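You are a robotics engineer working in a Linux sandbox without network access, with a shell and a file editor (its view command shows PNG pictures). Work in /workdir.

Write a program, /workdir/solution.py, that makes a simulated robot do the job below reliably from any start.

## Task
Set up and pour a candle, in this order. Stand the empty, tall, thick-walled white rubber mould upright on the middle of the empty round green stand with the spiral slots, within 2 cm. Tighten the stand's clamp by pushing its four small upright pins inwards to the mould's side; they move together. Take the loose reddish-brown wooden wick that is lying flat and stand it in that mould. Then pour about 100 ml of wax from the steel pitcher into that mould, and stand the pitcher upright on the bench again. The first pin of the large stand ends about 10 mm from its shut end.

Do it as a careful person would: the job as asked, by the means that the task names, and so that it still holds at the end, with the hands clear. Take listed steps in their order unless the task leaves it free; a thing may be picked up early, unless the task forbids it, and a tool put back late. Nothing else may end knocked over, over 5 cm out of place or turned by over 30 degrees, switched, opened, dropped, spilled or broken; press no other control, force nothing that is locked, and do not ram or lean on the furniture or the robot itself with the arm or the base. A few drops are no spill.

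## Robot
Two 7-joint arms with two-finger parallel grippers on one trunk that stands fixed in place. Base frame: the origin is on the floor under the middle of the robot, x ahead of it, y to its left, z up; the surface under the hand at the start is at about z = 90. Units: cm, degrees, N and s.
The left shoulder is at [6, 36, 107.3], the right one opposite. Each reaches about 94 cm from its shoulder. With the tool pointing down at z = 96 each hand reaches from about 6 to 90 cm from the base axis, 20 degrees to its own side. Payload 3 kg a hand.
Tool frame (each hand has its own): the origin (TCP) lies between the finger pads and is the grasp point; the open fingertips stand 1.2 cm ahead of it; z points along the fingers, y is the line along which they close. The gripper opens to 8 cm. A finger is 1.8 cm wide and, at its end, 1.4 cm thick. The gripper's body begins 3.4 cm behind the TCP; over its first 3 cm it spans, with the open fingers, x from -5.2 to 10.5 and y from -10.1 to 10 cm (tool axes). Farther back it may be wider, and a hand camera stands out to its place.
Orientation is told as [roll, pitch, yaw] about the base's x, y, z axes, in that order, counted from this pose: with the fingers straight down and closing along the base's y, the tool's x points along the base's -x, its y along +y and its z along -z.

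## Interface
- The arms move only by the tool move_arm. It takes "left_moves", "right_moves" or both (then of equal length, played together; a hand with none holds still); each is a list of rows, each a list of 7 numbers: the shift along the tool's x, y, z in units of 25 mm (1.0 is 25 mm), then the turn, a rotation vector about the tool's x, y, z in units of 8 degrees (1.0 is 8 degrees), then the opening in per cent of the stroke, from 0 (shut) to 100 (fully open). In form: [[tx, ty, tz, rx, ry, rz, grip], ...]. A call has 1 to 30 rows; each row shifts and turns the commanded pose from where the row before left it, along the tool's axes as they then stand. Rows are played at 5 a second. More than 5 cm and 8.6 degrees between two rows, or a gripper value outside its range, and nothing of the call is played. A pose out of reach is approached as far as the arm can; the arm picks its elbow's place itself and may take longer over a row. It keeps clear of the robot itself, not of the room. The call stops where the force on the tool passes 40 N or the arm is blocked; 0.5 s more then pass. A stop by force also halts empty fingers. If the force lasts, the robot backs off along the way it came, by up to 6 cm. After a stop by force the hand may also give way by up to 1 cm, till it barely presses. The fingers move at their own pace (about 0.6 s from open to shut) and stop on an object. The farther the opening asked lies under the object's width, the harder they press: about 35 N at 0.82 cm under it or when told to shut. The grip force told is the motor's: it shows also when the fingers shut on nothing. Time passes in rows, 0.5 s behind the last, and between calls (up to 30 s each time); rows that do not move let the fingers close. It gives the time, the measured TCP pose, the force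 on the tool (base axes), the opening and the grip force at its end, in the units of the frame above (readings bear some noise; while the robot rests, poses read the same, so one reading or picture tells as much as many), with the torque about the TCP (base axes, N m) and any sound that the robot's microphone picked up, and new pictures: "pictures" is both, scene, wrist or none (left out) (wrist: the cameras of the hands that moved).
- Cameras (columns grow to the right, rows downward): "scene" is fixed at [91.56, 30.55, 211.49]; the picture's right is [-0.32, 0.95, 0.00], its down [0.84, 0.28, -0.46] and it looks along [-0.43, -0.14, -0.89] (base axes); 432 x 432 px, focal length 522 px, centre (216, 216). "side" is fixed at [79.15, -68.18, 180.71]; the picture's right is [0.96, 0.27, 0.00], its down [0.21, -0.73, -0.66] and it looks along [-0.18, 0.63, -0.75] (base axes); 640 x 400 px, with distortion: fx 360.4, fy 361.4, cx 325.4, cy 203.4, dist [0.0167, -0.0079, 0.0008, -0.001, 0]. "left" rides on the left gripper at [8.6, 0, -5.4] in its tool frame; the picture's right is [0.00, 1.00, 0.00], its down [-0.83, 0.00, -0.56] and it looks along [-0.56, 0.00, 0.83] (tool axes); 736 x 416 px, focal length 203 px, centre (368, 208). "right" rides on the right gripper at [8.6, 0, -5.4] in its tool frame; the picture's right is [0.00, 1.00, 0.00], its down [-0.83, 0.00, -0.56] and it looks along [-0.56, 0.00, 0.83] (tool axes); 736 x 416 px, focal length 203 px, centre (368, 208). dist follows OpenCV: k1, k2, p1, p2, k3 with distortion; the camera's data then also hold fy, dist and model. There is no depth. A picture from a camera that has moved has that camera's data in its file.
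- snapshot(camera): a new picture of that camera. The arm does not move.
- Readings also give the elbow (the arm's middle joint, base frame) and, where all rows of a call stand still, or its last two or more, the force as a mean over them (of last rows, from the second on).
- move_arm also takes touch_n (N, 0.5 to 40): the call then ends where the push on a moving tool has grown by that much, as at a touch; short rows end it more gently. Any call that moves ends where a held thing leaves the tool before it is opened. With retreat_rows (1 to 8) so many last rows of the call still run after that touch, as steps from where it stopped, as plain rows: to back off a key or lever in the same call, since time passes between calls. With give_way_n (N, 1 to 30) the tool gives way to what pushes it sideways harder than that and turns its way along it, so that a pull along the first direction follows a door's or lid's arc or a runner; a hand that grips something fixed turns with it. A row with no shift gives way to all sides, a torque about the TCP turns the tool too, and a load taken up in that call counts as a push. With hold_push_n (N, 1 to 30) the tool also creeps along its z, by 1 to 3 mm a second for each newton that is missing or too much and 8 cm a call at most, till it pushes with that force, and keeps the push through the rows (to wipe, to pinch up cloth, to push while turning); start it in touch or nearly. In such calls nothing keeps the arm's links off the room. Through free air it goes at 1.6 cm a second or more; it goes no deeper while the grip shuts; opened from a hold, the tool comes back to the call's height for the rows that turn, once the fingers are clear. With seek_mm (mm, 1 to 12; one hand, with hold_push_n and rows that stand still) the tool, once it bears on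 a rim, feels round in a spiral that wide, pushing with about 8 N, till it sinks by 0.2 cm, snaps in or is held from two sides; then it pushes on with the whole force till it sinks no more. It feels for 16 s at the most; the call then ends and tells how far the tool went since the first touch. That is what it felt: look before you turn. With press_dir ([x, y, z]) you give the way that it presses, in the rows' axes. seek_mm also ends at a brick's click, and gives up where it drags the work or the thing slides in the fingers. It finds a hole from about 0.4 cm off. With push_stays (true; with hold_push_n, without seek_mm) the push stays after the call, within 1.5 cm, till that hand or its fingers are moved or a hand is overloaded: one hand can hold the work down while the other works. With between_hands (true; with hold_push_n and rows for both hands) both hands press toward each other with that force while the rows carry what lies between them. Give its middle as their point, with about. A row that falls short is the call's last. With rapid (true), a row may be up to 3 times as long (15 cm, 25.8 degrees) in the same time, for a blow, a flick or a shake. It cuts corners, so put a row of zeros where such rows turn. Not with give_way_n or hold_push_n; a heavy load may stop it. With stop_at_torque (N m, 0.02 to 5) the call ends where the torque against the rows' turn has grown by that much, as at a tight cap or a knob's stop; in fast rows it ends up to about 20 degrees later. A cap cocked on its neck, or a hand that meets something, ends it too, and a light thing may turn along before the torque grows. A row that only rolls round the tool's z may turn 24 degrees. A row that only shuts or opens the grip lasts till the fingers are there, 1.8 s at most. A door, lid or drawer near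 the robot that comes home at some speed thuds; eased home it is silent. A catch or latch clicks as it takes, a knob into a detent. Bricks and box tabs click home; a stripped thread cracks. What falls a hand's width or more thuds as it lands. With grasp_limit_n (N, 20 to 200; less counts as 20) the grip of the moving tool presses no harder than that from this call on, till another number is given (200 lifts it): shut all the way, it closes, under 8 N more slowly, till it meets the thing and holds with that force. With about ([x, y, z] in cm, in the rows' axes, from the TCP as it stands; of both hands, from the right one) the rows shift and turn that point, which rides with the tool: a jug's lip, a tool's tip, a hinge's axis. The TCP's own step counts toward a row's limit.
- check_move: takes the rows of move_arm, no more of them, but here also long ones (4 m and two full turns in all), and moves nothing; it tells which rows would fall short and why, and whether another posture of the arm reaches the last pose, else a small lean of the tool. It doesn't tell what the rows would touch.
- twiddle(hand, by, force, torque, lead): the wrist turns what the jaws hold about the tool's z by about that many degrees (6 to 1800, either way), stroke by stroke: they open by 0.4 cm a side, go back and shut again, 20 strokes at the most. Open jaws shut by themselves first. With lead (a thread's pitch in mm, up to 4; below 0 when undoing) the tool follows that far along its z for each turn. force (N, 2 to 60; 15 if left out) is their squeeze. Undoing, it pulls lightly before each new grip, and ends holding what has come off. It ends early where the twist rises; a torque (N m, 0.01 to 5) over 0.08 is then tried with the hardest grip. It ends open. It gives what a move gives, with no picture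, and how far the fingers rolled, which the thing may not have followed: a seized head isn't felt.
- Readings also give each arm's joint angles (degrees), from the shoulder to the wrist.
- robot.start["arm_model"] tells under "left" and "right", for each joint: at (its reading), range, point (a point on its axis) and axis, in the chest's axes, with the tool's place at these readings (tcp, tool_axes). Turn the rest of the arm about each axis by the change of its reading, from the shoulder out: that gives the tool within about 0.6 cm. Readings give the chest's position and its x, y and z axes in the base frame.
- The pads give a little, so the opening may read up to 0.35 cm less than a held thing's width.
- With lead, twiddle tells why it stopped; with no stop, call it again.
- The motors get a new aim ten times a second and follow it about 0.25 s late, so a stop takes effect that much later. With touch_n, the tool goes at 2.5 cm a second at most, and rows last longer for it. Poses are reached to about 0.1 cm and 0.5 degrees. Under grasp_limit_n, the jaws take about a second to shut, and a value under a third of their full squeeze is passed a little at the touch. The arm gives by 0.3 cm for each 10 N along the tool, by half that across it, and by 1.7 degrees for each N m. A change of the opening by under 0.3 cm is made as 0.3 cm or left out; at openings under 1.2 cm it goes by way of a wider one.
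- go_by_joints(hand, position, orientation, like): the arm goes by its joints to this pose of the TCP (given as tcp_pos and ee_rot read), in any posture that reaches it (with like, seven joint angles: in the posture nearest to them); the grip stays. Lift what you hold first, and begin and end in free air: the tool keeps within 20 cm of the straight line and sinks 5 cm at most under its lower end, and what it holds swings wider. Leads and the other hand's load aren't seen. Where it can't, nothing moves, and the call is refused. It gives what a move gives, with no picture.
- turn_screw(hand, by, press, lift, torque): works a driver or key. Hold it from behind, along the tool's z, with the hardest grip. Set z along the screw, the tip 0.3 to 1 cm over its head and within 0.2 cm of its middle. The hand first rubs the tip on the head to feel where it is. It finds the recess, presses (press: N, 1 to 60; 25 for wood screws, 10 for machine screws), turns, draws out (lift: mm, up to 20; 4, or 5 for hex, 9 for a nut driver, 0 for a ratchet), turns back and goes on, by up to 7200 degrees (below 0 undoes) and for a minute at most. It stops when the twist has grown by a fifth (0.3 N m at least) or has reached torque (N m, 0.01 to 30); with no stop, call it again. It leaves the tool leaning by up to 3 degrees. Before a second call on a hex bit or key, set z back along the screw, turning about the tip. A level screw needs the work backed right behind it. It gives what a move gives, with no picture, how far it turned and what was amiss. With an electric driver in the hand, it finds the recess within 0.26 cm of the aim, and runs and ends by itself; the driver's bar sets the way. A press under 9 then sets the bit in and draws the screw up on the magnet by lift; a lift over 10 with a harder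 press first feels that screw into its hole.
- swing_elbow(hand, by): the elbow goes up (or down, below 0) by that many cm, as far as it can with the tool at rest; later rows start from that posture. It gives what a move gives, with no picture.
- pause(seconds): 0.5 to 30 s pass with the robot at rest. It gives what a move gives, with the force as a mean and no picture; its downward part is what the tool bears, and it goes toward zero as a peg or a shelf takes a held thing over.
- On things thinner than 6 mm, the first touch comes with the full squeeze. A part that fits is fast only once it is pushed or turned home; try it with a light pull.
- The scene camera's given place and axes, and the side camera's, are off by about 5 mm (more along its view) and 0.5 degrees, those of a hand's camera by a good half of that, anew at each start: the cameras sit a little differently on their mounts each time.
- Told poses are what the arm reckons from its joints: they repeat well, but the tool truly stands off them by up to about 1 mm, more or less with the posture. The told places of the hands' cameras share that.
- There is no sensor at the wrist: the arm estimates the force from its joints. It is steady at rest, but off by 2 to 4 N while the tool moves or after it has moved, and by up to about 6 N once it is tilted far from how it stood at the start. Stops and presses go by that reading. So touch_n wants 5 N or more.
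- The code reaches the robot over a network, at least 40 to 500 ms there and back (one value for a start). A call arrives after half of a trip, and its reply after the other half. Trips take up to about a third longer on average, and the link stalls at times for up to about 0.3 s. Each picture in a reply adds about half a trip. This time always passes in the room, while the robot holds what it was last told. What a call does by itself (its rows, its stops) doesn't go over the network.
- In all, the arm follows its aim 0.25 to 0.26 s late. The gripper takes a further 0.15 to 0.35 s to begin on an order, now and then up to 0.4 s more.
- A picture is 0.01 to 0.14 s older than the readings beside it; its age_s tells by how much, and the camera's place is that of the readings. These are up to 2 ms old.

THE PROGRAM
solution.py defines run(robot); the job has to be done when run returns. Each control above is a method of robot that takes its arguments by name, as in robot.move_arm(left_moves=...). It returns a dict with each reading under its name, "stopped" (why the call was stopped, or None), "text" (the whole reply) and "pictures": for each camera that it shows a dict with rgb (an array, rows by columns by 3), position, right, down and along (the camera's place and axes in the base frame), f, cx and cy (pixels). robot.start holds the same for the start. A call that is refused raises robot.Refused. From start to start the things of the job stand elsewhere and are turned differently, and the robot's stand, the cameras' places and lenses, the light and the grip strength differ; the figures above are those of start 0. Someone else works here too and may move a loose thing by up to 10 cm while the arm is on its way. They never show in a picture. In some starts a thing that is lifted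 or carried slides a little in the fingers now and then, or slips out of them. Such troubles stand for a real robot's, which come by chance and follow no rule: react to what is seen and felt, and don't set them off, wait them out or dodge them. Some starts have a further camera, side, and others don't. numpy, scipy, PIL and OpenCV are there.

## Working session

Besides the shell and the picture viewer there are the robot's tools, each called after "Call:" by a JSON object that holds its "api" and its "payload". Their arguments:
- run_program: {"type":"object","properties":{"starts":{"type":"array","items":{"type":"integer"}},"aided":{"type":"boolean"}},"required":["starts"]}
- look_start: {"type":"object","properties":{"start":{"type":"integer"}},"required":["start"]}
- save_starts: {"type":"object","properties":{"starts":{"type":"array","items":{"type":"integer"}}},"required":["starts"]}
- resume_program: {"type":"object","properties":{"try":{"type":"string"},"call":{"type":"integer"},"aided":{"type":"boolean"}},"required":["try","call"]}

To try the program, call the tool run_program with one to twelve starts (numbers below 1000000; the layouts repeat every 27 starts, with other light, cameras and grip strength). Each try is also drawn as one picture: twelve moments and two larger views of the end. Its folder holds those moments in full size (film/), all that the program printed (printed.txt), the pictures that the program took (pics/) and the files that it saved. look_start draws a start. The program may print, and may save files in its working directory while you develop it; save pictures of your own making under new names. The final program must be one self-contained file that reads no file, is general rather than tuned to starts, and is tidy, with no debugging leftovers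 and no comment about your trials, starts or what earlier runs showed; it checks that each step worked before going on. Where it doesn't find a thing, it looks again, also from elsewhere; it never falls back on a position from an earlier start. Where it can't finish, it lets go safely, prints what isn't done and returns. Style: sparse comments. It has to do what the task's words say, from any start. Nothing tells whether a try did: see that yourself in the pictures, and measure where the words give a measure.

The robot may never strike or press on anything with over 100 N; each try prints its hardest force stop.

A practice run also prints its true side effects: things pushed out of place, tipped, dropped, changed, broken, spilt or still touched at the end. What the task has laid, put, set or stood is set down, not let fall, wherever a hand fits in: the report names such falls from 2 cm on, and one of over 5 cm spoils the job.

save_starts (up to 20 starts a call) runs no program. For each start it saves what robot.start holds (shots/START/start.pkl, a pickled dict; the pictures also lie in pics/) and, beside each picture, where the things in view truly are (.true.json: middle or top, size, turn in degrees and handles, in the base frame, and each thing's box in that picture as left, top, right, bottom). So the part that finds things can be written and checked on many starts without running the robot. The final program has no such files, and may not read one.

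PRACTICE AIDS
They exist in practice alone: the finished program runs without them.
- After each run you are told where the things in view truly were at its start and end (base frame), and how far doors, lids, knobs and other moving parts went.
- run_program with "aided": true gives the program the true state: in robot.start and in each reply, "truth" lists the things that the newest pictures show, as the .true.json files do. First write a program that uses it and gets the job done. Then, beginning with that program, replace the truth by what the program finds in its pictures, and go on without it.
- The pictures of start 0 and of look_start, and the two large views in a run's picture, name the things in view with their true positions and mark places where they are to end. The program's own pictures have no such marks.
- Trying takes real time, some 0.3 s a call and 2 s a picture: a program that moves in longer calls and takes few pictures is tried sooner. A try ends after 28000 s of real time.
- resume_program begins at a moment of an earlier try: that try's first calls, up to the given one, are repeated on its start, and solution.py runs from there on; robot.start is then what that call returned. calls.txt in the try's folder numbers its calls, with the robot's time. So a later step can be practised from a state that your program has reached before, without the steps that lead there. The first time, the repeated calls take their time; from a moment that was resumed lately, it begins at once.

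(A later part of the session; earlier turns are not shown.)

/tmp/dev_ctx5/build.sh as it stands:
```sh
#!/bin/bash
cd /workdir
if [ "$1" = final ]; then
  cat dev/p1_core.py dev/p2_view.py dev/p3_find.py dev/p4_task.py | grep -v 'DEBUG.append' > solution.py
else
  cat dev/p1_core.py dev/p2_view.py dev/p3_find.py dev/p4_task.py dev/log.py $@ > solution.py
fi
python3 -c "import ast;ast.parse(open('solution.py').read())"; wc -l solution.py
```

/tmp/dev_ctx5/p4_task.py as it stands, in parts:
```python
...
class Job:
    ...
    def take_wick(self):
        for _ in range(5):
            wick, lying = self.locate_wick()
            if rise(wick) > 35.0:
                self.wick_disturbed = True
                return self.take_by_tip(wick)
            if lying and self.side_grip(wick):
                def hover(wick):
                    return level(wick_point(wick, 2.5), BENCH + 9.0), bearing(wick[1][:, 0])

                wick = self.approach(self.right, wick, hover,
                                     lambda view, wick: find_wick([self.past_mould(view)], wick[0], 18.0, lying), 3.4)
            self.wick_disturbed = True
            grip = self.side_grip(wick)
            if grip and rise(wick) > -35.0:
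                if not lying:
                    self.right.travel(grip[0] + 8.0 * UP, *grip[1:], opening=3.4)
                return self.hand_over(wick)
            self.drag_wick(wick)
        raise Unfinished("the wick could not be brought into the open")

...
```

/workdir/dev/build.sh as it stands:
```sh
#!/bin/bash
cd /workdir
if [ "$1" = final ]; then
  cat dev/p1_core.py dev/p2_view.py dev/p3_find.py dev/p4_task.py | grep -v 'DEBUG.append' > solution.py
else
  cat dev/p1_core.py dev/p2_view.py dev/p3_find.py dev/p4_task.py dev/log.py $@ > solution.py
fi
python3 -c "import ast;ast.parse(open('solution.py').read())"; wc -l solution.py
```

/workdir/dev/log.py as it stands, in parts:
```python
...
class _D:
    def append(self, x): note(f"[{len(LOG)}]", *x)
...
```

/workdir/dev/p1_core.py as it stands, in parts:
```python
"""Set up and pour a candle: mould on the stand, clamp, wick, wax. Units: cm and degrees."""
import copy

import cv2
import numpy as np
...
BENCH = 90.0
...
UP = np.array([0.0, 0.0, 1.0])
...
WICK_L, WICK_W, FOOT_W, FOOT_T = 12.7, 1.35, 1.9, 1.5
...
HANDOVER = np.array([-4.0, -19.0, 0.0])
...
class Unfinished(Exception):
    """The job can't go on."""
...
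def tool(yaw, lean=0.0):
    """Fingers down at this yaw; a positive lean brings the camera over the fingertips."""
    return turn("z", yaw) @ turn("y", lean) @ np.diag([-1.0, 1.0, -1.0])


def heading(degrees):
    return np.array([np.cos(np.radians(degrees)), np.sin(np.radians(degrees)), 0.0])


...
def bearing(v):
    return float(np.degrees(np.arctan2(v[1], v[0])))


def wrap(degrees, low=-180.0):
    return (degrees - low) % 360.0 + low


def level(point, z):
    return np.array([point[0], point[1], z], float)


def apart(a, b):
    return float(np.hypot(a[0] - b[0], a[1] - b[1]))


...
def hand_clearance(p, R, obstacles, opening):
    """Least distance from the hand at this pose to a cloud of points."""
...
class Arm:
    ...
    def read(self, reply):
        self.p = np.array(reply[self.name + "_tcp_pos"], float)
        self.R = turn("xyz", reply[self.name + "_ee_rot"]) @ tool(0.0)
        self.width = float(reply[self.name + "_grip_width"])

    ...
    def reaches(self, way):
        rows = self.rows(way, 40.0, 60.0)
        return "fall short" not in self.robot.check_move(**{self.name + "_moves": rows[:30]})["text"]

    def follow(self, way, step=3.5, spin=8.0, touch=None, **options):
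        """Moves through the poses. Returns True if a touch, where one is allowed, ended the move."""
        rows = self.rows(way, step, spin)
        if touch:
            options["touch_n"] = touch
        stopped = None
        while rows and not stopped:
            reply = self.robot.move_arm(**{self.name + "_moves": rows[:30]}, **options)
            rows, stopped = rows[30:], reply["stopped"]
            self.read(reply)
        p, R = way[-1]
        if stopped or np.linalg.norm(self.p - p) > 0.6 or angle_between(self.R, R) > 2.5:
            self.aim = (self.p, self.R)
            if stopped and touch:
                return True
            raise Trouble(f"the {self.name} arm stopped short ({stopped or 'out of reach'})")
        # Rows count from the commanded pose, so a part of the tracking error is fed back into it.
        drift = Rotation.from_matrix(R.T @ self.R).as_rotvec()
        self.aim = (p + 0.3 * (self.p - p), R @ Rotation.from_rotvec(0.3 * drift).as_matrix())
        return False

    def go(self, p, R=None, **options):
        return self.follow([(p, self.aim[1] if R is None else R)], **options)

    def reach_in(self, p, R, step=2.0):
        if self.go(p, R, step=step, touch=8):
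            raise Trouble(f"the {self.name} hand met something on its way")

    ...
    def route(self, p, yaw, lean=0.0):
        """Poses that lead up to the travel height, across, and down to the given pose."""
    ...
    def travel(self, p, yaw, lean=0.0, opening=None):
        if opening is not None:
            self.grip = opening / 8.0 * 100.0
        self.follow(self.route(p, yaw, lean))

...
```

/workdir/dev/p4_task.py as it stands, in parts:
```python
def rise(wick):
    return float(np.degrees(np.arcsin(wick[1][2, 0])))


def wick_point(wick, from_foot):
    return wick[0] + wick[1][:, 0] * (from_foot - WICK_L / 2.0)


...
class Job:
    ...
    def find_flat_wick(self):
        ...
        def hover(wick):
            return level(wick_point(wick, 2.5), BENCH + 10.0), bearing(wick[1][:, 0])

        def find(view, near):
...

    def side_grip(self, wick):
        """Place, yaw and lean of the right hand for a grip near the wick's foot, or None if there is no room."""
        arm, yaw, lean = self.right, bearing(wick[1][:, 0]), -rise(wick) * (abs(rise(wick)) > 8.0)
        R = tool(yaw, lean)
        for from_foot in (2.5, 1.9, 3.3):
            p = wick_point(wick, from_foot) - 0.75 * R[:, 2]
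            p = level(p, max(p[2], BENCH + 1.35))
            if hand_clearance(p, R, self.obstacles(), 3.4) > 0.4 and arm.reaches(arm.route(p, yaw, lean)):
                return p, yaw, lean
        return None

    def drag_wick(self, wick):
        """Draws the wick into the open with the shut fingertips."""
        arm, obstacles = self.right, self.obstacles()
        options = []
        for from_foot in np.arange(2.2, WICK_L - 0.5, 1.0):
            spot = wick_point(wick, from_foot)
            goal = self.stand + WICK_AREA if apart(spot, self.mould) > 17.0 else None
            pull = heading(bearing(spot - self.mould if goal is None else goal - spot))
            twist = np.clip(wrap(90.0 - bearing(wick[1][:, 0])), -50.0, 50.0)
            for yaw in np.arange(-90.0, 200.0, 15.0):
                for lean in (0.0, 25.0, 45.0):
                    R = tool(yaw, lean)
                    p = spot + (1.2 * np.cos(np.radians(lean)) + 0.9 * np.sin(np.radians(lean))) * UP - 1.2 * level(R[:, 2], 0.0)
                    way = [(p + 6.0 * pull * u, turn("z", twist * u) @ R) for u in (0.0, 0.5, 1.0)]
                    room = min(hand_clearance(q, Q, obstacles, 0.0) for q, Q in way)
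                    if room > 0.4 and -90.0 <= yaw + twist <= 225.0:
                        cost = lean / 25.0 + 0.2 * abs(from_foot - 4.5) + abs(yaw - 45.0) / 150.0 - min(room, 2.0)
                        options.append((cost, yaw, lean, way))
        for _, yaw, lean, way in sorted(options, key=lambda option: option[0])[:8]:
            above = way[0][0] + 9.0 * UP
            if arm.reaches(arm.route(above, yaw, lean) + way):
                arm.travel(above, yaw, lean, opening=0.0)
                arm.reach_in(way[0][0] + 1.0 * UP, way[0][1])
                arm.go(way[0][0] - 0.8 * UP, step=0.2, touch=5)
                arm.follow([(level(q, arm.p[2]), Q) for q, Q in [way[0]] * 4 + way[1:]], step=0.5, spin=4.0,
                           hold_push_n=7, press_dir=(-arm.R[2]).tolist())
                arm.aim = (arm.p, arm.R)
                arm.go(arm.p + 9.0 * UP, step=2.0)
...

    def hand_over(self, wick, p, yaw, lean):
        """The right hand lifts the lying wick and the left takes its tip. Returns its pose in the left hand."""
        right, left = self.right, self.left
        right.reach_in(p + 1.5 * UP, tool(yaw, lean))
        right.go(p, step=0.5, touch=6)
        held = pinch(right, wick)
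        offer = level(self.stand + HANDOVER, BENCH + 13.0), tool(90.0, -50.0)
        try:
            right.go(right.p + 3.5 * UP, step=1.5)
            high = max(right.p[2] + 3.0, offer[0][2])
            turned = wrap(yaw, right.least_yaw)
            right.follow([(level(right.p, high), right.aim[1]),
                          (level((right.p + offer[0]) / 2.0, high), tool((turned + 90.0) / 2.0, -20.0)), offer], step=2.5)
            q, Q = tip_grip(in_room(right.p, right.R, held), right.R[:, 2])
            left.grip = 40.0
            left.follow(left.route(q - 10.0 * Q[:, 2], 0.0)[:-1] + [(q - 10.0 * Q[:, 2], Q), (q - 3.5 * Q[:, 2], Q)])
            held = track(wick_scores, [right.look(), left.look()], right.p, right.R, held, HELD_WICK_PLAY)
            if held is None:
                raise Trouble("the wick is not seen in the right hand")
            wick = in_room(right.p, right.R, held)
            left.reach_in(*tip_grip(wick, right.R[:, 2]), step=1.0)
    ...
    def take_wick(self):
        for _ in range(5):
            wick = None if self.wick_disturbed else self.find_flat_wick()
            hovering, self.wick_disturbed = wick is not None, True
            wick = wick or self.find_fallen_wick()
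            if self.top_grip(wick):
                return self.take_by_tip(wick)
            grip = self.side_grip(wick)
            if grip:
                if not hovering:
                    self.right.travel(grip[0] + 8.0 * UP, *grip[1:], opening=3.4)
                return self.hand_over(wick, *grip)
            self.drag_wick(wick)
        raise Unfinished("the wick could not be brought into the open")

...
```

```bash
cd /workdir; python3 - <<'E'
def sub(f,a,b):
    s=open(f).read(); assert s.count(a)==1,(f,a,s.count(a)); open(f,'w').write(s.replace(a,b))
P4='dev/p4_task.py'
s=open(P4).read()
a=s.index('    def side_grip('); b=s.index('    def hand_over(')
s=s[:a]+'''    def side_grip(self, wick):
        """Place, yaw and lean of the right hand for a grip near the wick's foot, or None if there is no room."""
        arm, lean = self.right, -rise(wick) * (abs(rise(wick)) > 8.0)
        for askew, from_foot in product((0.0, 20.0, -20.0), (2.5, 1.9, 3.3)):
            yaw = wrap(bearing(wick[1][:, 0]) + askew, arm.least_yaw)
            R = tool(yaw, lean)
            p = wick_point(wick, from_foot) - 0.75 * R[:, 2]
            p = level(p, max(p[2], BENCH + 1.35))
            if hand_clearance(p, R, self.obstacles(), 3.4) > 0.4 and arm.reaches(arm.route(p, yaw, lean)):
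                return p, yaw, lean
        return None

    def drag_wick(self, wick):
        """Draws the wick into the open with the shut fingertips."""
        arm, obstacles = self.right, self.obstacles()
        options = []
        for from_foot, yaw, lean in product(np.arange(2.2, WICK_L - 0.5), range(-90, 200, 15), (0.0, 25.0, 45.0)):
            spot, R = wick_point(wick, from_foot), tool(yaw, lean)
            away = spot - self.mould if apart(spot, self.mould) < 17.0 else self.stand + HANDOVER - spot
            start = spot - 1.2 * R[:, 2] + 0.9 * R[2, 0] * UP
            end = start + 6.0 * heading(bearing(away))
            room = min(hand_clearance(p, R, obstacles, 0.0) for p in (start, end))
            if room > 0.4:
                cost = lean / 25.0 + 0.2 * abs(from_foot - 4.5) + abs(yaw - 45.0) / 150.0 - min(room, 2.0)
                options.append((cost, yaw, lean, start, end))
        for _, yaw, lean, start, end in sorted(options, key=lambda option: option[0])[:8]:
            R = tool(yaw, lean)
            if arm.reaches(arm.route(start, yaw, lean) + [(end, R)]):
                arm.travel(start + 9.0 * UP, yaw, lean, opening=0.0)
                arm.reach_in(start + 1.0 * UP, R)
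                arm.go(start - 0.8 * UP, step=0.2, touch=5)
                way = [(arm.p, R)] * 4 + [(level(end, arm.p[2]), R)]
                arm.follow(way, step=0.5, hold_push_n=7, press_dir=(-R[2]).tolist())
                arm.go(arm.p + 9.0 * UP, step=2.0)
                return
        raise Unfinished("the wick lies where the hand can't get at it")

'''+s[b:]
open(P4,'w').write(s)
sub(P4,'''            turned = wrap(yaw, right.least_yaw)
''','')
sub(P4,"tool((turned + 90.0) / 2.0, -20.0)","tool((yaw + 90.0) / 2.0, -20.0)")
sub(P4,'''            hovering, self.wick_disturbed = wick is not None, True
''','''            self.wick_disturbed = True
''')
sub(P4,'''                if not hovering:
                    self.right.travel(grip[0] + 8.0 * UP, *grip[1:], opening=3.4)
''','')
sub(P4,'''        right.reach_in(p + 1.5 * UP, tool(yaw, lean))
''','''        right.travel(p + 8.0 * UP, yaw, lean, opening=3.4)
        right.reach_in(p + 1.5 * UP, tool(yaw, lean))
''')
sub(P4,'''            return level(wick_point(wick, 2.5), BENCH + 10.0), bearing(wick[1][:, 0])
''','''            return level(wick_point(wick, 2.5), BENCH + 10.0), np.clip(wrap(bearing(wick[1][:, 0]), -120.0), -85.0, 205.0)
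''')
sub('dev/p1_core.py','import copy\n','import copy\nfrom itertools import product\n')
sub('dev/p1_core.py','''        p, R = way[-1]
        if stopped or''','''        p, R = way[-1]
        if "hold_push_n" in options and not stopped:
            p = self.p
        if stopped or''')
E
dev/build.sh
```

```text
1381 solution.py
```

Call:
{"api": "run_program", "payload": {"starts": [34,35,36,37,38,39,40,41,42,43]}}

```text
start 34: the program ran to its end; ended at 191 s after 155 calls; force stops 0; side effects: none; picture: runs/032_start34/film.png
truly, at the start (base frame, cm): spare candle mould middle [61.1, -27.1, 93.5], turned 86.0 degrees; large centring stand top [55.0, 5.0, 91.5], turned -95.0 degrees; first pin of the large stand middle [55.0, -0.7, 91.9], slid to -0.5 (shut -0.6, open 1.9); spare wooden wick middle [45.0, -2.6, 90.4], turned 0.0 degrees; steel pouring pitcher middle [51.0, 46.7, 96.0], turned -73.0 degrees; bench casting area top [73.5, 5.0, 90.0], turned -90.0 degrees; third pin of the large stand middle [55.0, 10.6, 91.9], slid to -0.5 (shut -0.6, open 1.9); fourth pin of the large stand middle [49.4, 5.0, 91.9], slid to -0.5 (shut -0.6, open 1.9); large stand spiral plate middle [55.0, 4.9, 91.2], turned to -14.0 degrees (shut -14.0, open 51.0); second pin of the large stand middle [60.6, 4.9, 91.9], slid to -0.5 (shut -0.6, open 1.9); large centring stand middle [55.0, 5.0, 90.4], turned -90.0 degrees; small flat lid mould middle [72.3, 17.0, 90.5], turned -90.0 degrees; flat pot lid middle [71.8, 5.5, 90.3], turned -90.0 degrees; vibrating plate middle [72.0, -51.0, 98.9], slid to 0.0 (shut -0.2, open 0.5); thank-you card middle [65.5, 32.5, 90.0], turned -96.0 degrees; small candle middle [78.8, 24.7, 93.3], turned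 10.0 degrees
truly, at the end (base frame, cm): spare candle mould middle [55.0, 5.5, 95.0], turned -160.0 degrees; large centring stand top [55.0, 5.5, 91.5], turned -70.0 degrees; first pin of the large stand middle [54.9, 0.8, 91.9], slid to 0.42 (shut -0.6, open 1.9); spare wooden wick middle [55.0, 5.5, 98.4], turned 0.0 degrees; steel pouring pitcher middle [51.7, 31.1, 96.0], turned -180.0 degrees; bench casting area top [73.5, 5.0, 90.0], turned -90.0 degrees; second pin of the large stand middle [59.7, 5.4, 91.9], slid to 0.42 (shut -0.6, open 1.9); fourth pin of the large stand middle [50.3, 5.5, 91.9], slid to 0.42 (shut -0.6, open 1.9); large stand spiral plate middle [55.1, 5.4, 91.2], turned to 11.8 degrees (shut -14.0, open 51.0); large centring stand middle [55.0, 5.5, 90.4], turned -91.0 degrees; flat disc casting middle [75.2, -5.9, 91.2], turned -90.0 degrees; large flat lid mould middle [75.2, -5.9, 90.7], turned -90.0 degrees; third pin of the large stand middle [55.1, 10.2, 91.9], slid to 0.42 (shut -0.6, open 1.9); flat pot lid middle [71.8, 5.5, 90.3], turned -90.0 degrees; ink pad middle [64.9, 45.5, 90.7], turned -90.0 degrees; thank-you card middle [65.5, 32.5, 90.0], turned -96.0 degrees
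truly, parts that move: first pin of the large stand slides from -6 (shut) to 19 (open) mm: -5 at the start, -5 to 4.3 on the way, 4.2 at the end; third pin of the large stand slides from -6 (shut) to 19 (open) mm: -5 at the start, -5 to 4.3 on the way, 4.2 at the end; fourth pin of the large stand slides from -6 (shut) to 19 (open) mm: -5 at the start, -5 to 4.3 on the way, 4.2 at the end; large stand spiral plate turns from -14 (shut) to 51 (open) degrees: -14 at the start, -14 to 11.9 on the way, 11.8 at the end; second pin of the large stand slides from -6 (shut) to 19 (open) mm: -5 at the start, -5 to 4.3 on the way, 4.2 at the end; vibrating plate slides from -2 (shut) to 5 (open) mm: 0 at the start, 0 to 0 on the way, 0 at the end; ink pad lid turns from 0 (shut) to 180 (open) degrees: 180 at the start, 180 to 180 on the way, 180 at the end; vibrator switch turns from 0 (shut) to 50 (open) degrees: -0 at the start, -0 to -0 on the way, -0 at the end
Done; about 104 ml poured.

start 35: the program ran to its end; ended at 220 s after 147 calls; force stops 0; side effects: none; picture: runs/032_start35/film.png
truly, at the start (base frame, cm): spare candle mould middle [63.8, -24.7, 93.5], turned 173.0 degrees; large centring stand top [60.0, 5.0, 91.5], turned -95.0 degrees; first pin of the large stand middle [60.0, -0.6, 91.9], slid to -0.5 (shut -0.6, open 1.9); spare wooden wick middle [50.0, -2.6, 90.4], turned 0.0 degrees; steel pouring pitcher middle [46.9, 35.4, 96.0], turned 62.0 degrees; bench casting area top [78.5, 5.0, 90.0], turned -90.0 degrees; vibrating plate middle [77.0, -51.0, 98.9], slid to 0.0 (shut -0.2, open 0.5); third pin of the large stand middle [60.0, 10.6, 91.9], slid to -0.5 (shut -0.6, open 1.9); fourth pin of the large stand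 middle [54.4, 5.0, 91.9], slid to -0.5 (shut -0.6, open 1.9); vibrator switch middle [67.5, -52.0, 92.9], turned to -0.0 degrees (shut 0.0, open 50.0); large stand spiral plate middle [60.0, 4.9, 91.2], turned to -14.0 degrees (shut -14.0, open 51.0); vibrating table middle [77.0, -51.0, 93.5], turned -90.0 degrees; large centring stand middle [60.0, 5.0, 90.4], turned -90.0 degrees; second pin of the large stand middle [65.6, 5.0, 91.9], slid to -0.5 (shut -0.6, open 1.9); vibration dial middle [67.7, -57.2, 93.4], turned to 0.0 degrees (shut 0.0, open 120.0); thank-you card middle [70.5, 32.5, 90.0], turned -96.0 degrees
truly, at the end (base frame, cm): spare candle mould middle [60.0, 5.5, 95.0], turned -73.0 degrees; large centring stand top [60.0, 5.5, 91.5], turned -70.0 degrees; first pin of the large stand middle [60.0, 0.7, 91.9], slid to 0.42 (shut -0.6, open 1.9); spare wooden wick middle [59.9, 5.4, 98.4], turned 0.0 degrees; steel pouring pitcher middle [51.9, 29.5, 96.0], turned 180.0 degrees; bench casting area top [78.5, 5.0, 90.0], turned -90.0 degrees; second pin of the large stand middle [64.8, 5.4, 91.9], slid to 0.42 (shut -0.6, open 1.9); fourth pin of the large stand middle [55.3, 5.5, 91.9], slid to 0.42 (shut -0.6, open 1.9); large stand spiral plate middle [60.1, 5.4, 91.2], turned to 11.6 degrees (shut -14.0, open 51.0); large centring stand middle [60.0, 5.5, 90.4], turned -90.0 degrees; flat disc casting middle [80.2, -5.9, 91.2], turned -90.0 degrees; large flat lid mould middle [80.2, -5.9, 90.7], turned -90.0 degrees; third pin of the large stand middle [60.1, 10.2, 91.9], slid to 0.42 (shut -0.6, open 1.9); flat pot lid middle [76.8, 5.5, 90.3], turned -90.0 degrees; ink pad middle [69.9, 45.5, 90.7], turned -90.0 degrees; thank-you card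 middle [70.5, 32.5, 90.0], turned -96.0 degrees
truly, parts that move: first pin of the large stand slides from -6 (shut) to 19 (open) mm: -5 at the start, -5 to 4.2 on the way, 4.2 at the end; vibrating plate slides from -2 (shut) to 5 (open) mm: 0 at the start, 0 to 0 on the way, 0 at the end; third pin of the large stand slides from -6 (shut) to 19 (open) mm: -5 at the start, -5 to 4.2 on the way, 4.2 at the end; fourth pin of the large stand slides from -6 (shut) to 19 (open) mm: -5 at the start, -5 to 4.2 on the way, 4.2 at the end; vibrator switch turns from 0 (shut) to 50 (open) degrees: -0 at the start, -0 to -0 on the way, -0 at the end; large stand spiral plate turns from -14 (shut) to 51 (open) degrees: -14 at the start, -14 to 11.6 on the way, 11.6 at the end; second pin of the large stand slides from -6 (shut) to 19 (open) mm: -5 at the start, -5 to 4.2 on the way, 4.2 at the end; vibration dial turns from 0 (shut) to 120 (open) degrees: 0 at the start, 0 to 0 on the way, 0 at the end
Done; about 100 ml poured.

start 36: the program ran to its end; ended at 191 s after 149 calls; force stops 0; side effects: none; picture: runs/032_start36/film.png
truly, at the start (base frame, cm): spare candle mould middle [65.3, -19.2, 93.5], turned -173.0 degrees; large centring stand top [55.0, 5.0, 91.5], turned -95.0 degrees; first pin of the large stand middle [55.0, -0.7, 91.9], slid to -0.5 (shut -0.6, open 1.9); spare wooden wick middle [45.0, -2.6, 90.4], turned 0.0 degrees; steel pouring pitcher middle [44.2, 32.4, 96.0], turned 72.0 degrees; bench casting area top [73.5, 5.0, 90.0], turned -90.0 degrees; third pin of the large stand middle [55.0, 10.6, 91.9], slid to -0.5 (shut -0.6, open 1.9); fourth pin of the large stand middle [49.4, 5.0, 91.9], slid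 to -0.5 (shut -0.6, open 1.9); large stand spiral plate middle [55.0, 4.9, 91.2], turned to -14.0 degrees (shut -14.0, open 51.0); vibrating plate middle [72.0, -51.0, 98.9], slid to 0.0 (shut -0.2, open 0.5); large centring stand middle [55.0, 5.0, 90.4], turned -90.0 degrees; second pin of the large stand middle [60.6, 4.9, 91.9], slid to -0.5 (shut -0.6, open 1.9); flat disc casting middle [75.2, -5.9, 91.2], turned -90.0 degrees; large flat lid mould middle [75.2, -5.9, 90.7], turned -90.0 degrees; thank-you card middle [65.5, 32.5, 90.0], turned -96.0 degrees; vibrator switch middle [62.5, -52.0, 92.9], turned to -0.0 degrees (shut 0.0, open 50.0)
truly, at the end (base frame, cm): spare candle mould middle [55.0, 5.3, 95.0], turned -59.0 degrees; large centring stand top [55.0, 5.3, 91.5], turned -69.0 degrees; first pin of the large stand middle [55.0, 0.6, 91.9], slid to 0.45 (shut -0.6, open 1.9); spare wooden wick middle [55.0, 5.4, 98.4], turned 0.0 degrees; steel pouring pitcher middle [47.3, 29.8, 96.0], turned 179.0 degrees; bench casting area top [73.5, 5.0, 90.0], turned -90.0 degrees; fourth pin of the large stand middle [50.4, 5.3, 91.9], slid to 0.45 (shut -0.6, open 1.9); second pin of the large stand middle [59.7, 5.3, 91.9], slid to 0.45 (shut -0.6, open 1.9); large stand spiral plate middle [55.1, 5.3, 91.2], turned to 12.5 degrees (shut -14.0, open 51.0); large centring stand middle [55.0, 5.3, 90.4], turned -90.0 degrees; flat disc casting middle [75.2, -5.9, 91.2], turned -90.0 degrees; large flat lid mould middle [75.2, -5.9, 90.7], turned -90.0 degrees; third pin of the large stand middle [55.1, 10.0, 91.9], slid to 0.45 (shut -0.6, open 1.9); flat pot lid middle [71.8, 5.5, 90.3], turned -90.0 degrees; ink pad middle [64.9, 45.5, 90.7], turned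 -90.0 degrees; thank-you card middle [65.5, 32.5, 90.0], turned -96.0 degrees
truly, parts that move: first pin of the large stand slides from -6 (shut) to 19 (open) mm: -5 at the start, -5 to 4.5 on the way, 4.5 at the end; third pin of the large stand slides from -6 (shut) to 19 (open) mm: -5 at the start, -5 to 4.5 on the way, 4.5 at the end; fourth pin of the large stand slides from -6 (shut) to 19 (open) mm: -5 at the start, -5 to 4.5 on the way, 4.5 at the end; large stand spiral plate turns from -14 (shut) to 51 (open) degrees: -14 at the start, -14 to 12.6 on the way, 12.5 at the end; vibrating plate slides from -2 (shut) to 5 (open) mm: 0 at the start, 0 to 0 on the way, 0 at the end; second pin of the large stand slides from -6 (shut) to 19 (open) mm: -5 at the start, -5 to 4.5 on the way, 4.5 at the end; vibrator switch turns from 0 (shut) to 50 (open) degrees: -0 at the start, -0 to -0 on the way, -0 at the end; ink pad lid turns from 0 (shut) to 180 (open) degrees: 180 at the start, 180 to 180 on the way, 180 at the end
Done; about 101 ml poured.

start 37: the program ran to its end; ended at 271 s after 162 calls; force stops 0; side effects: none; picture: runs/032_start37/film.png
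truly, at the start (base frame, cm): spare candle mould middle [58.6, -14.8, 93.5], turned -176.0 degrees; large centring stand top [55.0, 5.0, 91.5], turned -95.0 degrees; first pin of the large stand middle [55.0, -0.7, 91.9], slid to -0.5 (shut -0.6, open 1.9); spare wooden wick middle [45.0, -2.6, 90.4], turned 0.0 degrees; steel pouring pitcher middle [41.7, 26.7, 96.0], turned -14.0 degrees; bench casting area top [73.5, 5.0, 90.0], turned -90.0 degrees; thank-you card middle [65.5, 32.5, 90.0], turned -96.0 degrees; small candle middle [78.8, 24.7, 93.3], turned 10.0 degrees; third pin of the large stand middle [55.0, 10.6, 91.9], slid to -0.5 (shut -0.6, open 1.9); small flat lid mould middle [72.3, 17.0, 90.5], turned -90.0 degrees; wick bar middle [89.5, 28.4, 98.7], turned -91.0 degrees; fourth pin of the large stand middle [49.4, 5.0, 91.9], slid to -0.5 (shut -0.6, open 1.9); large stand spiral plate middle [55.0, 4.9, 91.2], turned to -14.0 degrees (shut -14.0, open 51.0); ink pad middle [64.9, 45.5, 90.7], turned -90.0 degrees; wooden wick middle [89.5, 28.4, 98.4], turned -91.0 degrees; second pin of the large stand middle [60.6, 4.9, 91.9], slid to -0.5 (shut -0.6, open 1.9)
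truly, at the end (base frame, cm): spare candle mould middle [55.0, 5.5, 95.0], turned -62.0 degrees; large centring stand top [55.0, 5.5, 91.5], turned -69.0 degrees; first pin of the large stand middle [55.0, 0.8, 91.9], slid to 0.44 (shut -0.6, open 1.9); spare wooden wick middle [55.1, 5.5, 98.4], turned 0.0 degrees; steel pouring pitcher middle [44.2, 26.4, 96.0], turned -180.0 degrees; bench casting area top [73.5, 5.0, 90.0], turned -90.0 degrees; second pin of the large stand middle [59.7, 5.5, 91.9], slid to 0.44 (shut -0.6, open 1.9); fourth pin of the large stand middle [50.3, 5.5, 91.9], slid to 0.44 (shut -0.6, open 1.9); large stand spiral plate middle [55.1, 5.5, 91.2], turned to 12.3 degrees (shut -14.0, open 51.0); large centring stand middle [55.0, 5.5, 90.4], turned -90.0 degrees; flat disc casting middle [75.2, -5.9, 91.2], turned -90.0 degrees; large flat lid mould middle [75.2, -5.9, 90.7], turned -90.0 degrees; third pin of the large stand middle [55.0, 10.2, 91.9], slid to 0.44 (shut -0.6, open 1.9); flat pot lid middle [71.8, 5.5, 90.3], turned -90.0 degrees; ink pad middle [64.9, 45.5, 90.7], turned -90.0 degrees; thank-you card middle [65.5, 32.5, 90.0], turned -96.0 degrees
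truly, parts that move: first pin of the large stand slides from -6 (shut) to 19 (open) mm: -5 at the start, -5 to 4.4 on the way, 4.4 at the end; third pin of the large stand slides from -6 (shut) to 19 (open) mm: -5 at the start, -5 to 4.4 on the way, 4.4 at the end; fourth pin of the large stand slides from -6 (shut) to 19 (open) mm: -5 at the start, -5 to 4.4 on the way, 4.4 at the end; large stand spiral plate turns from -14 (shut) to 51 (open) degrees: -14 at the start, -14 to 12.3 on the way, 12.3 at the end; second pin of the large stand slides from -6 (shut) to 19 (open) mm: -5 at the start, -5 to 4.4 on the way, 4.4 at the end; ink pad lid turns from 0 (shut) to 180 (open) degrees: 180 at the start, 180 to 180 on the way, 180 at the end; vibrating plate slides from -2 (shut) to 5 (open) mm: 0 at the start, 0 to 0 on the way, 0 at the end; vibrator switch turns from 0 (shut) to 50 (open) degrees: -0 at the start, -0 to -0 on the way, -0 at the end
Done; about 100 ml poured.

start 38: the program ran to its end; ended at 248 s after 159 calls; force stops 0; side effects: none; picture: runs/032_start38/film.png
truly, at the start (base frame, cm): spare candle mould middle [60.3, -18.4, 93.5], turned -1.0 degrees; large centring stand top [55.0, 10.0, 91.5], turned -95.0 degrees; first pin of the large stand middle [55.0, 4.3, 91.9], slid to -0.5 (shut -0.6, open 1.9); spare wooden wick middle [45.0, 2.4, 90.4], turned 0.0 degrees; steel pouring pitcher middle [41.2, 26.6, 96.0], turned -103.0 degrees; bench casting area top [73.5, 10.0, 90.0], turned -90.0 degrees; thank-you card middle [65.5, 37.5, 90.0], turned -96.0 degrees; third pin of the large stand middle [55.0, 15.6, 91.9], slid to -0.5 (shut -0.6, open 1.9); small candle middle [78.8, 29.7, 93.3], turned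 10.0 degrees; vibrating plate middle [72.0, -46.0, 98.9], slid to 0.0 (shut -0.2, open 0.5); flat disc casting middle [75.2, -0.9, 91.2], turned -90.0 degrees; large finned lid mould middle [84.3, -11.7, 92.0], turned -98.0 degrees; small flat lid mould middle [72.3, 22.0, 90.5], turned -90.0 degrees; large flat lid mould middle [75.2, -0.9, 90.7], turned -90.0 degrees; ink pad middle [64.9, 50.5, 90.7], turned -90.0 degrees; second pin of the large stand middle [60.6, 9.9, 91.9], slid to -0.5 (shut -0.6, open 1.9)
truly, at the end (base frame, cm): spare candle mould middle [55.0, 10.5, 95.0], turned 113.0 degrees; large centring stand top [55.0, 10.5, 91.5], turned -69.0 degrees; first pin of the large stand middle [55.0, 5.8, 91.9], slid to 0.43 (shut -0.6, open 1.9); spare wooden wick middle [54.9, 10.5, 98.4], turned 0.0 degrees; steel pouring pitcher middle [45.6, 28.0, 96.0], turned 179.0 degrees; bench casting area top [73.5, 10.0, 90.0], turned -90.0 degrees; second pin of the large stand middle [59.7, 10.5, 91.9], slid to 0.43 (shut -0.6, open 1.9); fourth pin of the large stand middle [50.3, 10.5, 91.9], slid to 0.43 (shut -0.6, open 1.9); large stand spiral plate middle [55.1, 10.4, 91.2], turned to 11.9 degrees (shut -14.0, open 51.0); large centring stand middle [55.0, 10.5, 90.4], turned -90.0 degrees; flat disc casting middle [75.2, -0.9, 91.2], turned -90.0 degrees; large flat lid mould middle [75.2, -0.9, 90.7], turned -90.0 degrees; third pin of the large stand middle [55.1, 15.2, 91.9], slid to 0.43 (shut -0.6, open 1.9); flat pot lid middle [71.8, 10.5, 90.3], turned -90.0 degrees; ink pad middle [64.9, 50.5, 90.7], turned -90.0 degrees; thank-you card middle [65.5, 37.5, 90.0], turned -96.0 degrees
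truly, parts that move: first pin of the large stand slides from -6 (shut) to 19 (open) mm: -5 at the start, -5 to 4.3 on the way, 4.3 at the end; third pin of the large stand slides from -6 (shut) to 19 (open) mm: -5 at the start, -5 to 4.3 on the way, 4.3 at the end; vibrating plate slides from -2 (shut) to 5 (open) mm: 0 at the start, 0 to 0 on the way, 0 at the end; second pin of the large stand slides from -6 (shut) to 19 (open) mm: -5 at the start, -5 to 4.3 on the way, 4.3 at the end; ink pad lid turns from 0 (shut) to 180 (open) degrees: 180 at the start, 180 to 180 on the way, 180 at the end; fourth pin of the large stand slides from -6 (shut) to 19 (open) mm: -5 at the start, -5 to 4.3 on the way, 4.3 at the end; large stand spiral plate turns from -14 (shut) to 51 (open) degrees: -14 at the start, -14 to 11.9 on the way, 11.9 at the end; vibrator switch turns from 0 (shut) to 50 (open) degrees: -0 at the start, -0 to -0 on the way, -0 at the end
Done; about 100 ml poured.

start 39: the program ran to its end; ended at 259 s after 162 calls; force stops 0; side effects: none; picture: runs/032_start39/film.png
truly, at the start (base frame, cm): spare candle mould middle [58.2, -10.6, 93.5], turned 90.0 degrees; large centring stand top [55.0, 5.0, 91.5], turned -95.0 degrees; first pin of the large stand middle [55.0, -0.6, 91.9], slid to -0.5 (shut -0.6, open 1.9); spare wooden wick middle [45.0, -2.6, 90.4], turned 0.0 degrees; steel pouring pitcher middle [50.6, 29.1, 96.0], turned 11.0 degrees; bench casting area top [73.5, 5.0, 90.0], turned -90.0 degrees; third pin of the large stand middle [55.0, 10.6, 91.9], slid to -0.5 (shut -0.6, open 1.9); fourth pin of the large stand middle [49.4, 5.0, 91.9], slid to -0.5 (shut -0.6, open 1.9); large stand spiral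 plate middle [55.0, 4.9, 91.2], turned to -14.0 degrees (shut -14.0, open 51.0); second pin of the large stand middle [60.6, 5.0, 91.9], slid to -0.5 (shut -0.6, open 1.9); large centring stand middle [55.0, 5.0, 90.4], turned -90.0 degrees; thank-you card middle [65.5, 32.5, 90.0], turned -96.0 degrees; small flat lid mould middle [72.3, 17.0, 90.5], turned -90.0 degrees; vibrating plate middle [72.0, -51.0, 98.9], slid to 0.0 (shut -0.2, open 0.5); small candle middle [78.8, 24.7, 93.3], turned 10.0 degrees; flat pot lid middle [71.8, 5.5, 90.3], turned -90.0 degrees
truly, at the end (base frame, cm): spare candle mould middle [55.0, 5.4, 95.0], turned -158.0 degrees; large centring stand top [55.0, 5.4, 91.5], turned -70.0 degrees; first pin of the large stand middle [54.9, 0.7, 91.9], slid to 0.4 (shut -0.6, open 1.9); spare wooden wick middle [55.2, 5.3, 98.4], turned 0.0 degrees; steel pouring pitcher middle [52.1, 29.4, 96.0], turned 180.0 degrees; bench casting area top [73.5, 5.0, 90.0], turned -90.0 degrees; second pin of the large stand middle [59.7, 5.4, 91.9], slid to 0.4 (shut -0.6, open 1.9); fourth pin of the large stand middle [50.3, 5.5, 91.9], slid to 0.4 (shut -0.6, open 1.9); large stand spiral plate middle [55.1, 5.4, 91.2], turned to 11.1 degrees (shut -14.0, open 51.0); large centring stand middle [55.0, 5.4, 90.4], turned -91.0 degrees; flat disc casting middle [75.2, -5.9, 91.2], turned -90.0 degrees; large flat lid mould middle [75.2, -5.9, 90.7], turned -90.0 degrees; third pin of the large stand middle [55.0, 10.2, 91.9], slid to 0.4 (shut -0.6, open 1.9); flat pot lid middle [71.8, 5.5, 90.3], turned -90.0 degrees; ink pad middle [64.9, 45.5, 90.7], turned -90.0 degrees; thank-you card middle [65.5, 32.5, 90.0], turned -96.0 degrees
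truly, parts that move: first pin of the large stand slides from -6 (shut) to 19 (open) mm: -5 at the start, -5 to 4 on the way, 4 at the end; third pin of the large stand slides from -6 (shut) to 19 (open) mm: -5 at the start, -5 to 4 on the way, 4 at the end; fourth pin of the large stand slides from -6 (shut) to 19 (open) mm: -5 at the start, -5 to 4 on the way, 4 at the end; large stand spiral plate turns from -14 (shut) to 51 (open) degrees: -14 at the start, -14 to 11.1 on the way, 11.1 at the end; second pin of the large stand slides from -6 (shut) to 19 (open) mm: -5 at the start, -5 to 4 on the way, 4 at the end; vibrating plate slides from -2 (shut) to 5 (open) mm: 0 at the start, 0 to 0 on the way, 0 at the end; ink pad lid turns from 0 (shut) to 180 (open) degrees: 180 at the start, 180 to 180 on the way, 180 at the end; vibrator switch turns from 0 (shut) to 50 (open) degrees: -0 at the start, -0 to -0 on the way, -0 at the end
Done; about 103 ml poured.

start 40: the program ran to its end; ended at 289 s after 175 calls; force stops 0; side effects: none; picture: runs/032_start40/film.png
truly, at the start (base frame, cm): spare candle mould middle [54.0, -12.0, 93.5], turned -90.0 degrees; large centring stand top [50.0, 10.0, 91.5], turned -95.0 degrees; first pin of the large stand middle [50.0, 4.3, 91.9], slid to -0.5 (shut -0.6, open 1.9); spare wooden wick middle [40.0, 2.4, 90.4], turned 0.0 degrees; steel pouring pitcher middle [43.5, 47.8, 96.0], turned 7.0 degrees; bench casting area top [68.5, 10.0, 90.0], turned -90.0 degrees; third pin of the large stand middle [50.0, 15.6, 91.9], slid to -0.5 (shut -0.6, open 1.9); second pin of the large stand middle [55.6, 9.9, 91.9], slid to -0.5 (shut -0.6, open 1.9); fourth pin of the large stand middle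 [44.4, 10.0, 91.9], slid to -0.5 (shut -0.6, open 1.9); large stand spiral plate middle [50.0, 9.9, 91.2], turned to -14.0 degrees (shut -14.0, open 51.0); large centring stand middle [50.0, 10.0, 90.4], turned -90.0 degrees; thank-you card middle [60.5, 37.5, 90.0], turned -96.0 degrees; small flat lid mould middle [67.3, 22.0, 90.5], turned -90.0 degrees; small candle middle [73.8, 29.7, 93.3], turned 10.0 degrees; vibrating plate middle [67.0, -46.0, 98.9], slid to 0.0 (shut -0.2, open 0.5); flat pot lid middle [66.8, 10.5, 90.3], turned -90.0 degrees
truly, at the end (base frame, cm): spare candle mould middle [50.0, 10.4, 95.0], turned 26.0 degrees; large centring stand top [50.0, 10.4, 91.5], turned -69.0 degrees; first pin of the large stand middle [49.9, 5.7, 91.9], slid to 0.45 (shut -0.6, open 1.9); spare wooden wick middle [50.0, 10.4, 98.4], turned 0.0 degrees; steel pouring pitcher middle [46.8, 36.0, 96.0], turned -179.0 degrees; bench casting area top [68.5, 10.0, 90.0], turned -90.0 degrees; second pin of the large stand middle [54.7, 10.4, 91.9], slid to 0.45 (shut -0.6, open 1.9); fourth pin of the large stand middle [45.3, 10.5, 91.9], slid to 0.45 (shut -0.6, open 1.9); large stand spiral plate middle [50.0, 10.4, 91.2], turned to 12.5 degrees (shut -14.0, open 51.0); large centring stand middle [50.0, 10.4, 90.4], turned -91.0 degrees; flat disc casting middle [70.2, -0.9, 91.2], turned -90.0 degrees; large flat lid mould middle [70.2, -0.9, 90.7], turned -90.0 degrees; third pin of the large stand middle [50.0, 15.1, 91.9], slid to 0.45 (shut -0.6, open 1.9); flat pot lid middle [66.8, 10.5, 90.3], turned -90.0 degrees; ink pad middle [59.9, 50.5, 90.7], turned -90.0 degrees; thank-you card middle [60.5, 37.5, 90.0], turned -96.0 degrees
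truly, parts that move: first pin of the large stand slides from -6 (shut) to 19 (open) mm: -5 at the start, -5 to 4.5 on the way, 4.5 at the end; third pin of the large stand slides from -6 (shut) to 19 (open) mm: -5 at the start, -5 to 4.5 on the way, 4.5 at the end; second pin of the large stand slides from -6 (shut) to 19 (open) mm: -5 at the start, -5 to 4.5 on the way, 4.5 at the end; fourth pin of the large stand slides from -6 (shut) to 19 (open) mm: -5 at the start, -5 to 4.5 on the way, 4.5 at the end; large stand spiral plate turns from -14 (shut) to 51 (open) degrees: -14 at the start, -14 to 12.5 on the way, 12.5 at the end; vibrating plate slides from -2 (shut) to 5 (open) mm: 0 at the start, 0 to 0 on the way, 0 at the end; ink pad lid turns from 0 (shut) to 180 (open) degrees: 180 at the start, 180 to 180 on the way, 180 at the end; vibrator switch turns from 0 (shut) to 50 (open) degrees: -0 at the start, -0 to -0 on the way, -0 at the end
Done; about 103 ml poured.

start 41: the program ran to its end; ended at 223 s after 156 calls; force stops 0; side effects: none; picture: runs/032_start41/film.png
truly, at the start (base frame, cm): spare candle mould middle [65.0, -28.8, 93.5], turned -179.0 degrees; large centring stand top [55.0, 0.0, 91.5], turned -95.0 degrees; first pin of the large stand middle [55.0, -5.6, 91.9], slid to -0.5 (shut -0.6, open 1.9); spare wooden wick middle [45.0, -7.6, 90.4], turned 0.0 degrees; steel pouring pitcher middle [40.2, 31.4, 96.0], turned -4.0 degrees; bench casting area top [73.5, 0.0, 90.0], turned -90.0 degrees; thank-you card middle [65.5, 27.5, 90.0], turned -96.0 degrees; small candle middle [78.8, 19.7, 93.3], turned 10.0 degrees; third pin of the large stand middle [55.0, 5.6, 91.9], slid to -0.5 (shut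 -0.6, open 1.9); small flat lid mould middle [72.3, 12.0, 90.5], turned -90.0 degrees; vibrating plate middle [72.0, -56.0, 98.9], slid to 0.0 (shut -0.2, open 0.5); second pin of the large stand middle [60.6, 0.0, 91.9], slid to -0.5 (shut -0.6, open 1.9); wick bar middle [89.5, 23.4, 98.7], turned -91.0 degrees; vibrator switch middle [62.5, -57.0, 92.9], turned to -0.0 degrees (shut 0.0, open 50.0); large stand spiral plate middle [55.0, -0.1, 91.2], turned to -14.0 degrees (shut -14.0, open 51.0); fourth pin of the large stand middle [49.4, 0.0, 91.9], slid to -0.5 (shut -0.6, open 1.9)
truly, at the end (base frame, cm): spare candle mould middle [55.0, 0.4, 95.0], turned -65.0 degrees; large centring stand top [55.0, 0.5, 91.5], turned -69.0 degrees; first pin of the large stand middle [55.0, -4.2, 91.9], slid to 0.43 (shut -0.6, open 1.9); spare wooden wick middle [54.9, 0.4, 98.4], turned 0.0 degrees; steel pouring pitcher middle [45.8, 24.2, 96.0], turned -180.0 degrees; bench casting area top [73.5, 0.0, 90.0], turned -90.0 degrees; second pin of the large stand middle [59.8, 0.5, 91.9], slid to 0.43 (shut -0.6, open 1.9); large stand spiral plate middle [55.1, 0.4, 91.2], turned to 11.9 degrees (shut -14.0, open 51.0); large centring stand middle [55.0, 0.5, 90.4], turned -90.0 degrees; flat disc casting middle [75.2, -10.9, 91.2], turned -90.0 degrees; large flat lid mould middle [75.2, -10.9, 90.7], turned -90.0 degrees; third pin of the large stand middle [55.1, 5.2, 91.9], slid to 0.43 (shut -0.6, open 1.9); flat pot lid middle [71.8, 0.5, 90.3], turned -90.0 degrees; ink pad middle [64.9, 40.5, 90.7], turned -90.0 degrees; thank-you card middle [65.5, 27.5, 90.0], turned -96.0 degrees; large finned lid mould middle [84.3, -21.7, 92.0], turned -98.0 degrees
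truly, parts that move: first pin of the large stand slides from -6 (shut) to 19 (open) mm: -5 at the start, -5 to 4.3 on the way, 4.3 at the end; third pin of the large stand slides from -6 (shut) to 19 (open) mm: -5 at the start, -5 to 4.3 on the way, 4.3 at the end; vibrating plate slides from -2 (shut) to 5 (open) mm: 0 at the start, 0 to 0 on the way, 0 at the end; second pin of the large stand slides from -6 (shut) to 19 (open) mm: -5 at the start, -5 to 4.3 on the way, 4.3 at the end; vibrator switch turns from 0 (shut) to 50 (open) degrees: -0 at the start, -0 to -0 on the way, -0 at the end; large stand spiral plate turns from -14 (shut) to 51 (open) degrees: -14 at the start, -14 to 12 on the way, 11.9 at the end; fourth pin of the large stand slides from -6 (shut) to 19 (open) mm: -5 at the start, -5 to 4.3 on the way, 4.3 at the end; ink pad lid turns from 0 (shut) to 180 (open) degrees: 180 at the start, 180 to 180 on the way, 180 at the end
Done; about 104 ml poured.

start 42: the program ran to its end; ended at 200 s after 148 calls; force stops 0; side effects: none; picture: runs/032_start42/film.png
truly, at the start (base frame, cm): spare candle mould middle [63.1, -21.4, 93.5], turned -89.0 degrees; large centring stand top [55.0, 5.0, 91.5], turned -95.0 degrees; first pin of the large stand middle [55.0, -0.7, 91.9], slid to -0.5 (shut -0.6, open 1.9); spare wooden wick middle [45.0, -2.6, 90.4], turned 0.0 degrees; steel pouring pitcher middle [40.3, 43.3, 96.0], turned -158.0 degrees; bench casting area top [73.5, 5.0, 90.0], turned -90.0 degrees; third pin of the large stand middle [55.0, 10.6, 91.9], slid to -0.5 (shut -0.6, open 1.9); thank-you card middle [65.5, 32.5, 90.0], turned -96.0 degrees; flat disc casting middle [75.2, -5.9, 91.2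], turned -90.0 degrees; large flat lid mould middle [75.2, -5.9, 90.7], turned -90.0 degrees; large finned lid mould middle [84.3, -16.7, 92.0], turned -98.0 degrees; small candle middle [78.8, 24.7, 93.3], turned 10.0 degrees; small flat lid mould middle [72.3, 17.0, 90.5], turned -90.0 degrees; second pin of the large stand middle [60.6, 4.9, 91.9], slid to -0.5 (shut -0.6, open 1.9); fourth pin of the large stand middle [49.4, 5.0, 91.9], slid to -0.5 (shut -0.6, open 1.9); large stand spiral plate middle [55.0, 4.9, 91.2], turned to -14.0 degrees (shut -14.0, open 51.0)
truly, at the end (base frame, cm): spare candle mould middle [55.0, 5.5, 95.0], turned 21.0 degrees; large centring stand top [55.0, 5.5, 91.5], turned -70.0 degrees; first pin of the large stand middle [55.0, 0.7, 91.9], slid to 0.4 (shut -0.6, open 1.9); spare wooden wick middle [55.0, 5.5, 98.4], turned 0.0 degrees; steel pouring pitcher middle [46.5, 29.4, 96.0], turned 177.0 degrees; bench casting area top [73.5, 5.0, 90.0], turned -90.0 degrees; second pin of the large stand middle [59.8, 5.4, 91.9], slid to 0.4 (shut -0.6, open 1.9); fourth pin of the large stand middle [50.3, 5.5, 91.9], slid to 0.4 (shut -0.6, open 1.9); large stand spiral plate middle [55.1, 5.4, 91.2], turned to 11.1 degrees (shut -14.0, open 51.0); large centring stand middle [55.0, 5.5, 90.4], turned -90.0 degrees; flat disc casting middle [75.2, -5.9, 91.2], turned -90.0 degrees; large flat lid mould middle [75.2, -5.9, 90.7], turned -90.0 degrees; third pin of the large stand middle [55.0, 10.2, 91.9], slid to 0.4 (shut -0.6, open 1.9); flat pot lid middle [71.8, 5.5, 90.3], turned -90.0 degrees; ink pad middle [64.9, 45.5, 90.7], turned -90.0 degrees; thank-you card middle [65.5, 32.5, 90.0], turned -96.0 degrees
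truly, parts that move: first pin of the large stand slides from -6 (shut) to 19 (open) mm: -5 at the start, -5 to 4 on the way, 4 at the end; third pin of the large stand slides from -6 (shut) to 19 (open) mm: -5 at the start, -5 to 4 on the way, 4 at the end; second pin of the large stand slides from -6 (shut) to 19 (open) mm: -5 at the start, -5 to 4 on the way, 4 at the end; fourth pin of the large stand slides from -6 (shut) to 19 (open) mm: -5 at the start, -5 to 4 on the way, 4 at the end; large stand spiral plate turns from -14 (shut) to 51 (open) degrees: -14 at the start, -14 to 11.1 on the way, 11.1 at the end; ink pad lid turns from 0 (shut) to 180 (open) degrees: 180 at the start, 180 to 180 on the way, 180 at the end; vibrating plate slides from -2 (shut) to 5 (open) mm: 0 at the start, 0 to 0 on the way, 0 at the end; vibrator switch turns from 0 (shut) to 50 (open) degrees: -0 at the start, -0 to -0 on the way, -0 at the end
Done; about 98 ml poured.

start 43: the program ran to its end; ended at 225 s after 167 calls; force stops 0; side effects: none; picture: runs/032_start43/film.png
truly, at the start (base frame, cm): spare candle mould middle [65.8, -28.3, 93.5], turned -178.0 degrees; large centring stand top [60.0, 5.0, 91.5], turned -95.0 degrees; first pin of the large stand middle [60.0, -0.7, 91.9], slid to -0.5 (shut -0.6, open 1.9); spare wooden wick middle [50.0, -2.6, 90.4], turned 0.0 degrees; steel pouring pitcher middle [44.8, 40.7, 96.0], turned 25.0 degrees; bench casting area top [78.5, 5.0, 90.0], turned -90.0 degrees; fourth pin of the large stand middle [54.4, 5.0, 91.9], slid to -0.5 (shut -0.6, open 1.9); large stand spiral plate middle [60.0, 4.9, 91.2], turned to -14.0 degrees (shut -14.0, open 51.0); large centring stand middle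 [60.0, 5.0, 90.4], turned -90.0 degrees; thank-you card middle [70.5, 32.5, 90.0], turned -96.0 degrees; small flat lid mould middle [77.3, 17.0, 90.5], turned -90.0 degrees; small candle middle [83.8, 24.7, 93.3], turned 10.0 degrees; flat pot lid middle [76.8, 5.5, 90.3], turned -90.0 degrees; ink pad middle [69.9, 45.5, 90.7], turned -90.0 degrees
truly, at the end (base frame, cm): spare candle mould middle [60.0, 5.4, 95.0], turned -64.0 degrees; large centring stand top [60.0, 5.4, 91.5], turned -68.0 degrees; first pin of the large stand middle [60.0, 0.8, 91.9], slid to 0.46 (shut -0.6, open 1.9); spare wooden wick middle [59.9, 5.5, 98.4], turned 0.0 degrees; steel pouring pitcher middle [51.7, 29.6, 96.0], turned 180.0 degrees; bench casting area top [78.5, 5.0, 90.0], turned -90.0 degrees; second pin of the large stand middle [64.7, 5.4, 91.9], slid to 0.46 (shut -0.6, open 1.9); fourth pin of the large stand middle [55.4, 5.5, 91.9], slid to 0.46 (shut -0.6, open 1.9); large stand spiral plate middle [60.1, 5.4, 91.2], turned to 12.9 degrees (shut -14.0, open 51.0); large centring stand middle [60.0, 5.4, 90.4], turned -90.0 degrees; flat disc casting middle [80.2, -5.9, 91.2], turned -90.0 degrees; large flat lid mould middle [80.2, -5.9, 90.7], turned -90.0 degrees; third pin of the large stand middle [60.1, 10.1, 91.9], slid to 0.46 (shut -0.6, open 1.9); flat pot lid middle [76.8, 5.5, 90.3], turned -90.0 degrees; ink pad middle [69.9, 45.5, 90.7], turned -90.0 degrees; thank-you card middle [70.5, 32.5, 90.0], turned -96.0 degrees
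truly, parts that move: first pin of the large stand slides from -6 (shut) to 19 (open) mm: -5 at the start, -5 to 4.6 on the way, 4.6 at the end; fourth pin of the large stand slides from -6 (shut) to 19 (open) mm: -5 at the start, -5 to 4.6 on the way, 4.6 at the end; large stand spiral plate turns from -14 (shut) to 51 (open) degrees: -14 at the start, -14 to 12.9 on the way, 12.9 at the end; ink pad lid turns from 0 (shut) to 180 (open) degrees: 180 at the start, 180 to 180 on the way, 180 at the end; second pin of the large stand slides from -6 (shut) to 19 (open) mm: -5 at the start, -5 to 4.6 on the way, 4.6 at the end; third pin of the large stand slides from -6 (shut) to 19 (open) mm: -5 at the start, -5 to 4.6 on the way, 4.6 at the end; vibrating plate slides from -2 (shut) to 5 (open) mm: 0 at the start, 0 to 0 on the way, 0 at the end; vibrator switch turns from 0 (shut) to 50 (open) degrees: -0 at the start, -0 to -0 on the way, -0 at the end
Done; about 101 ml poured.
```

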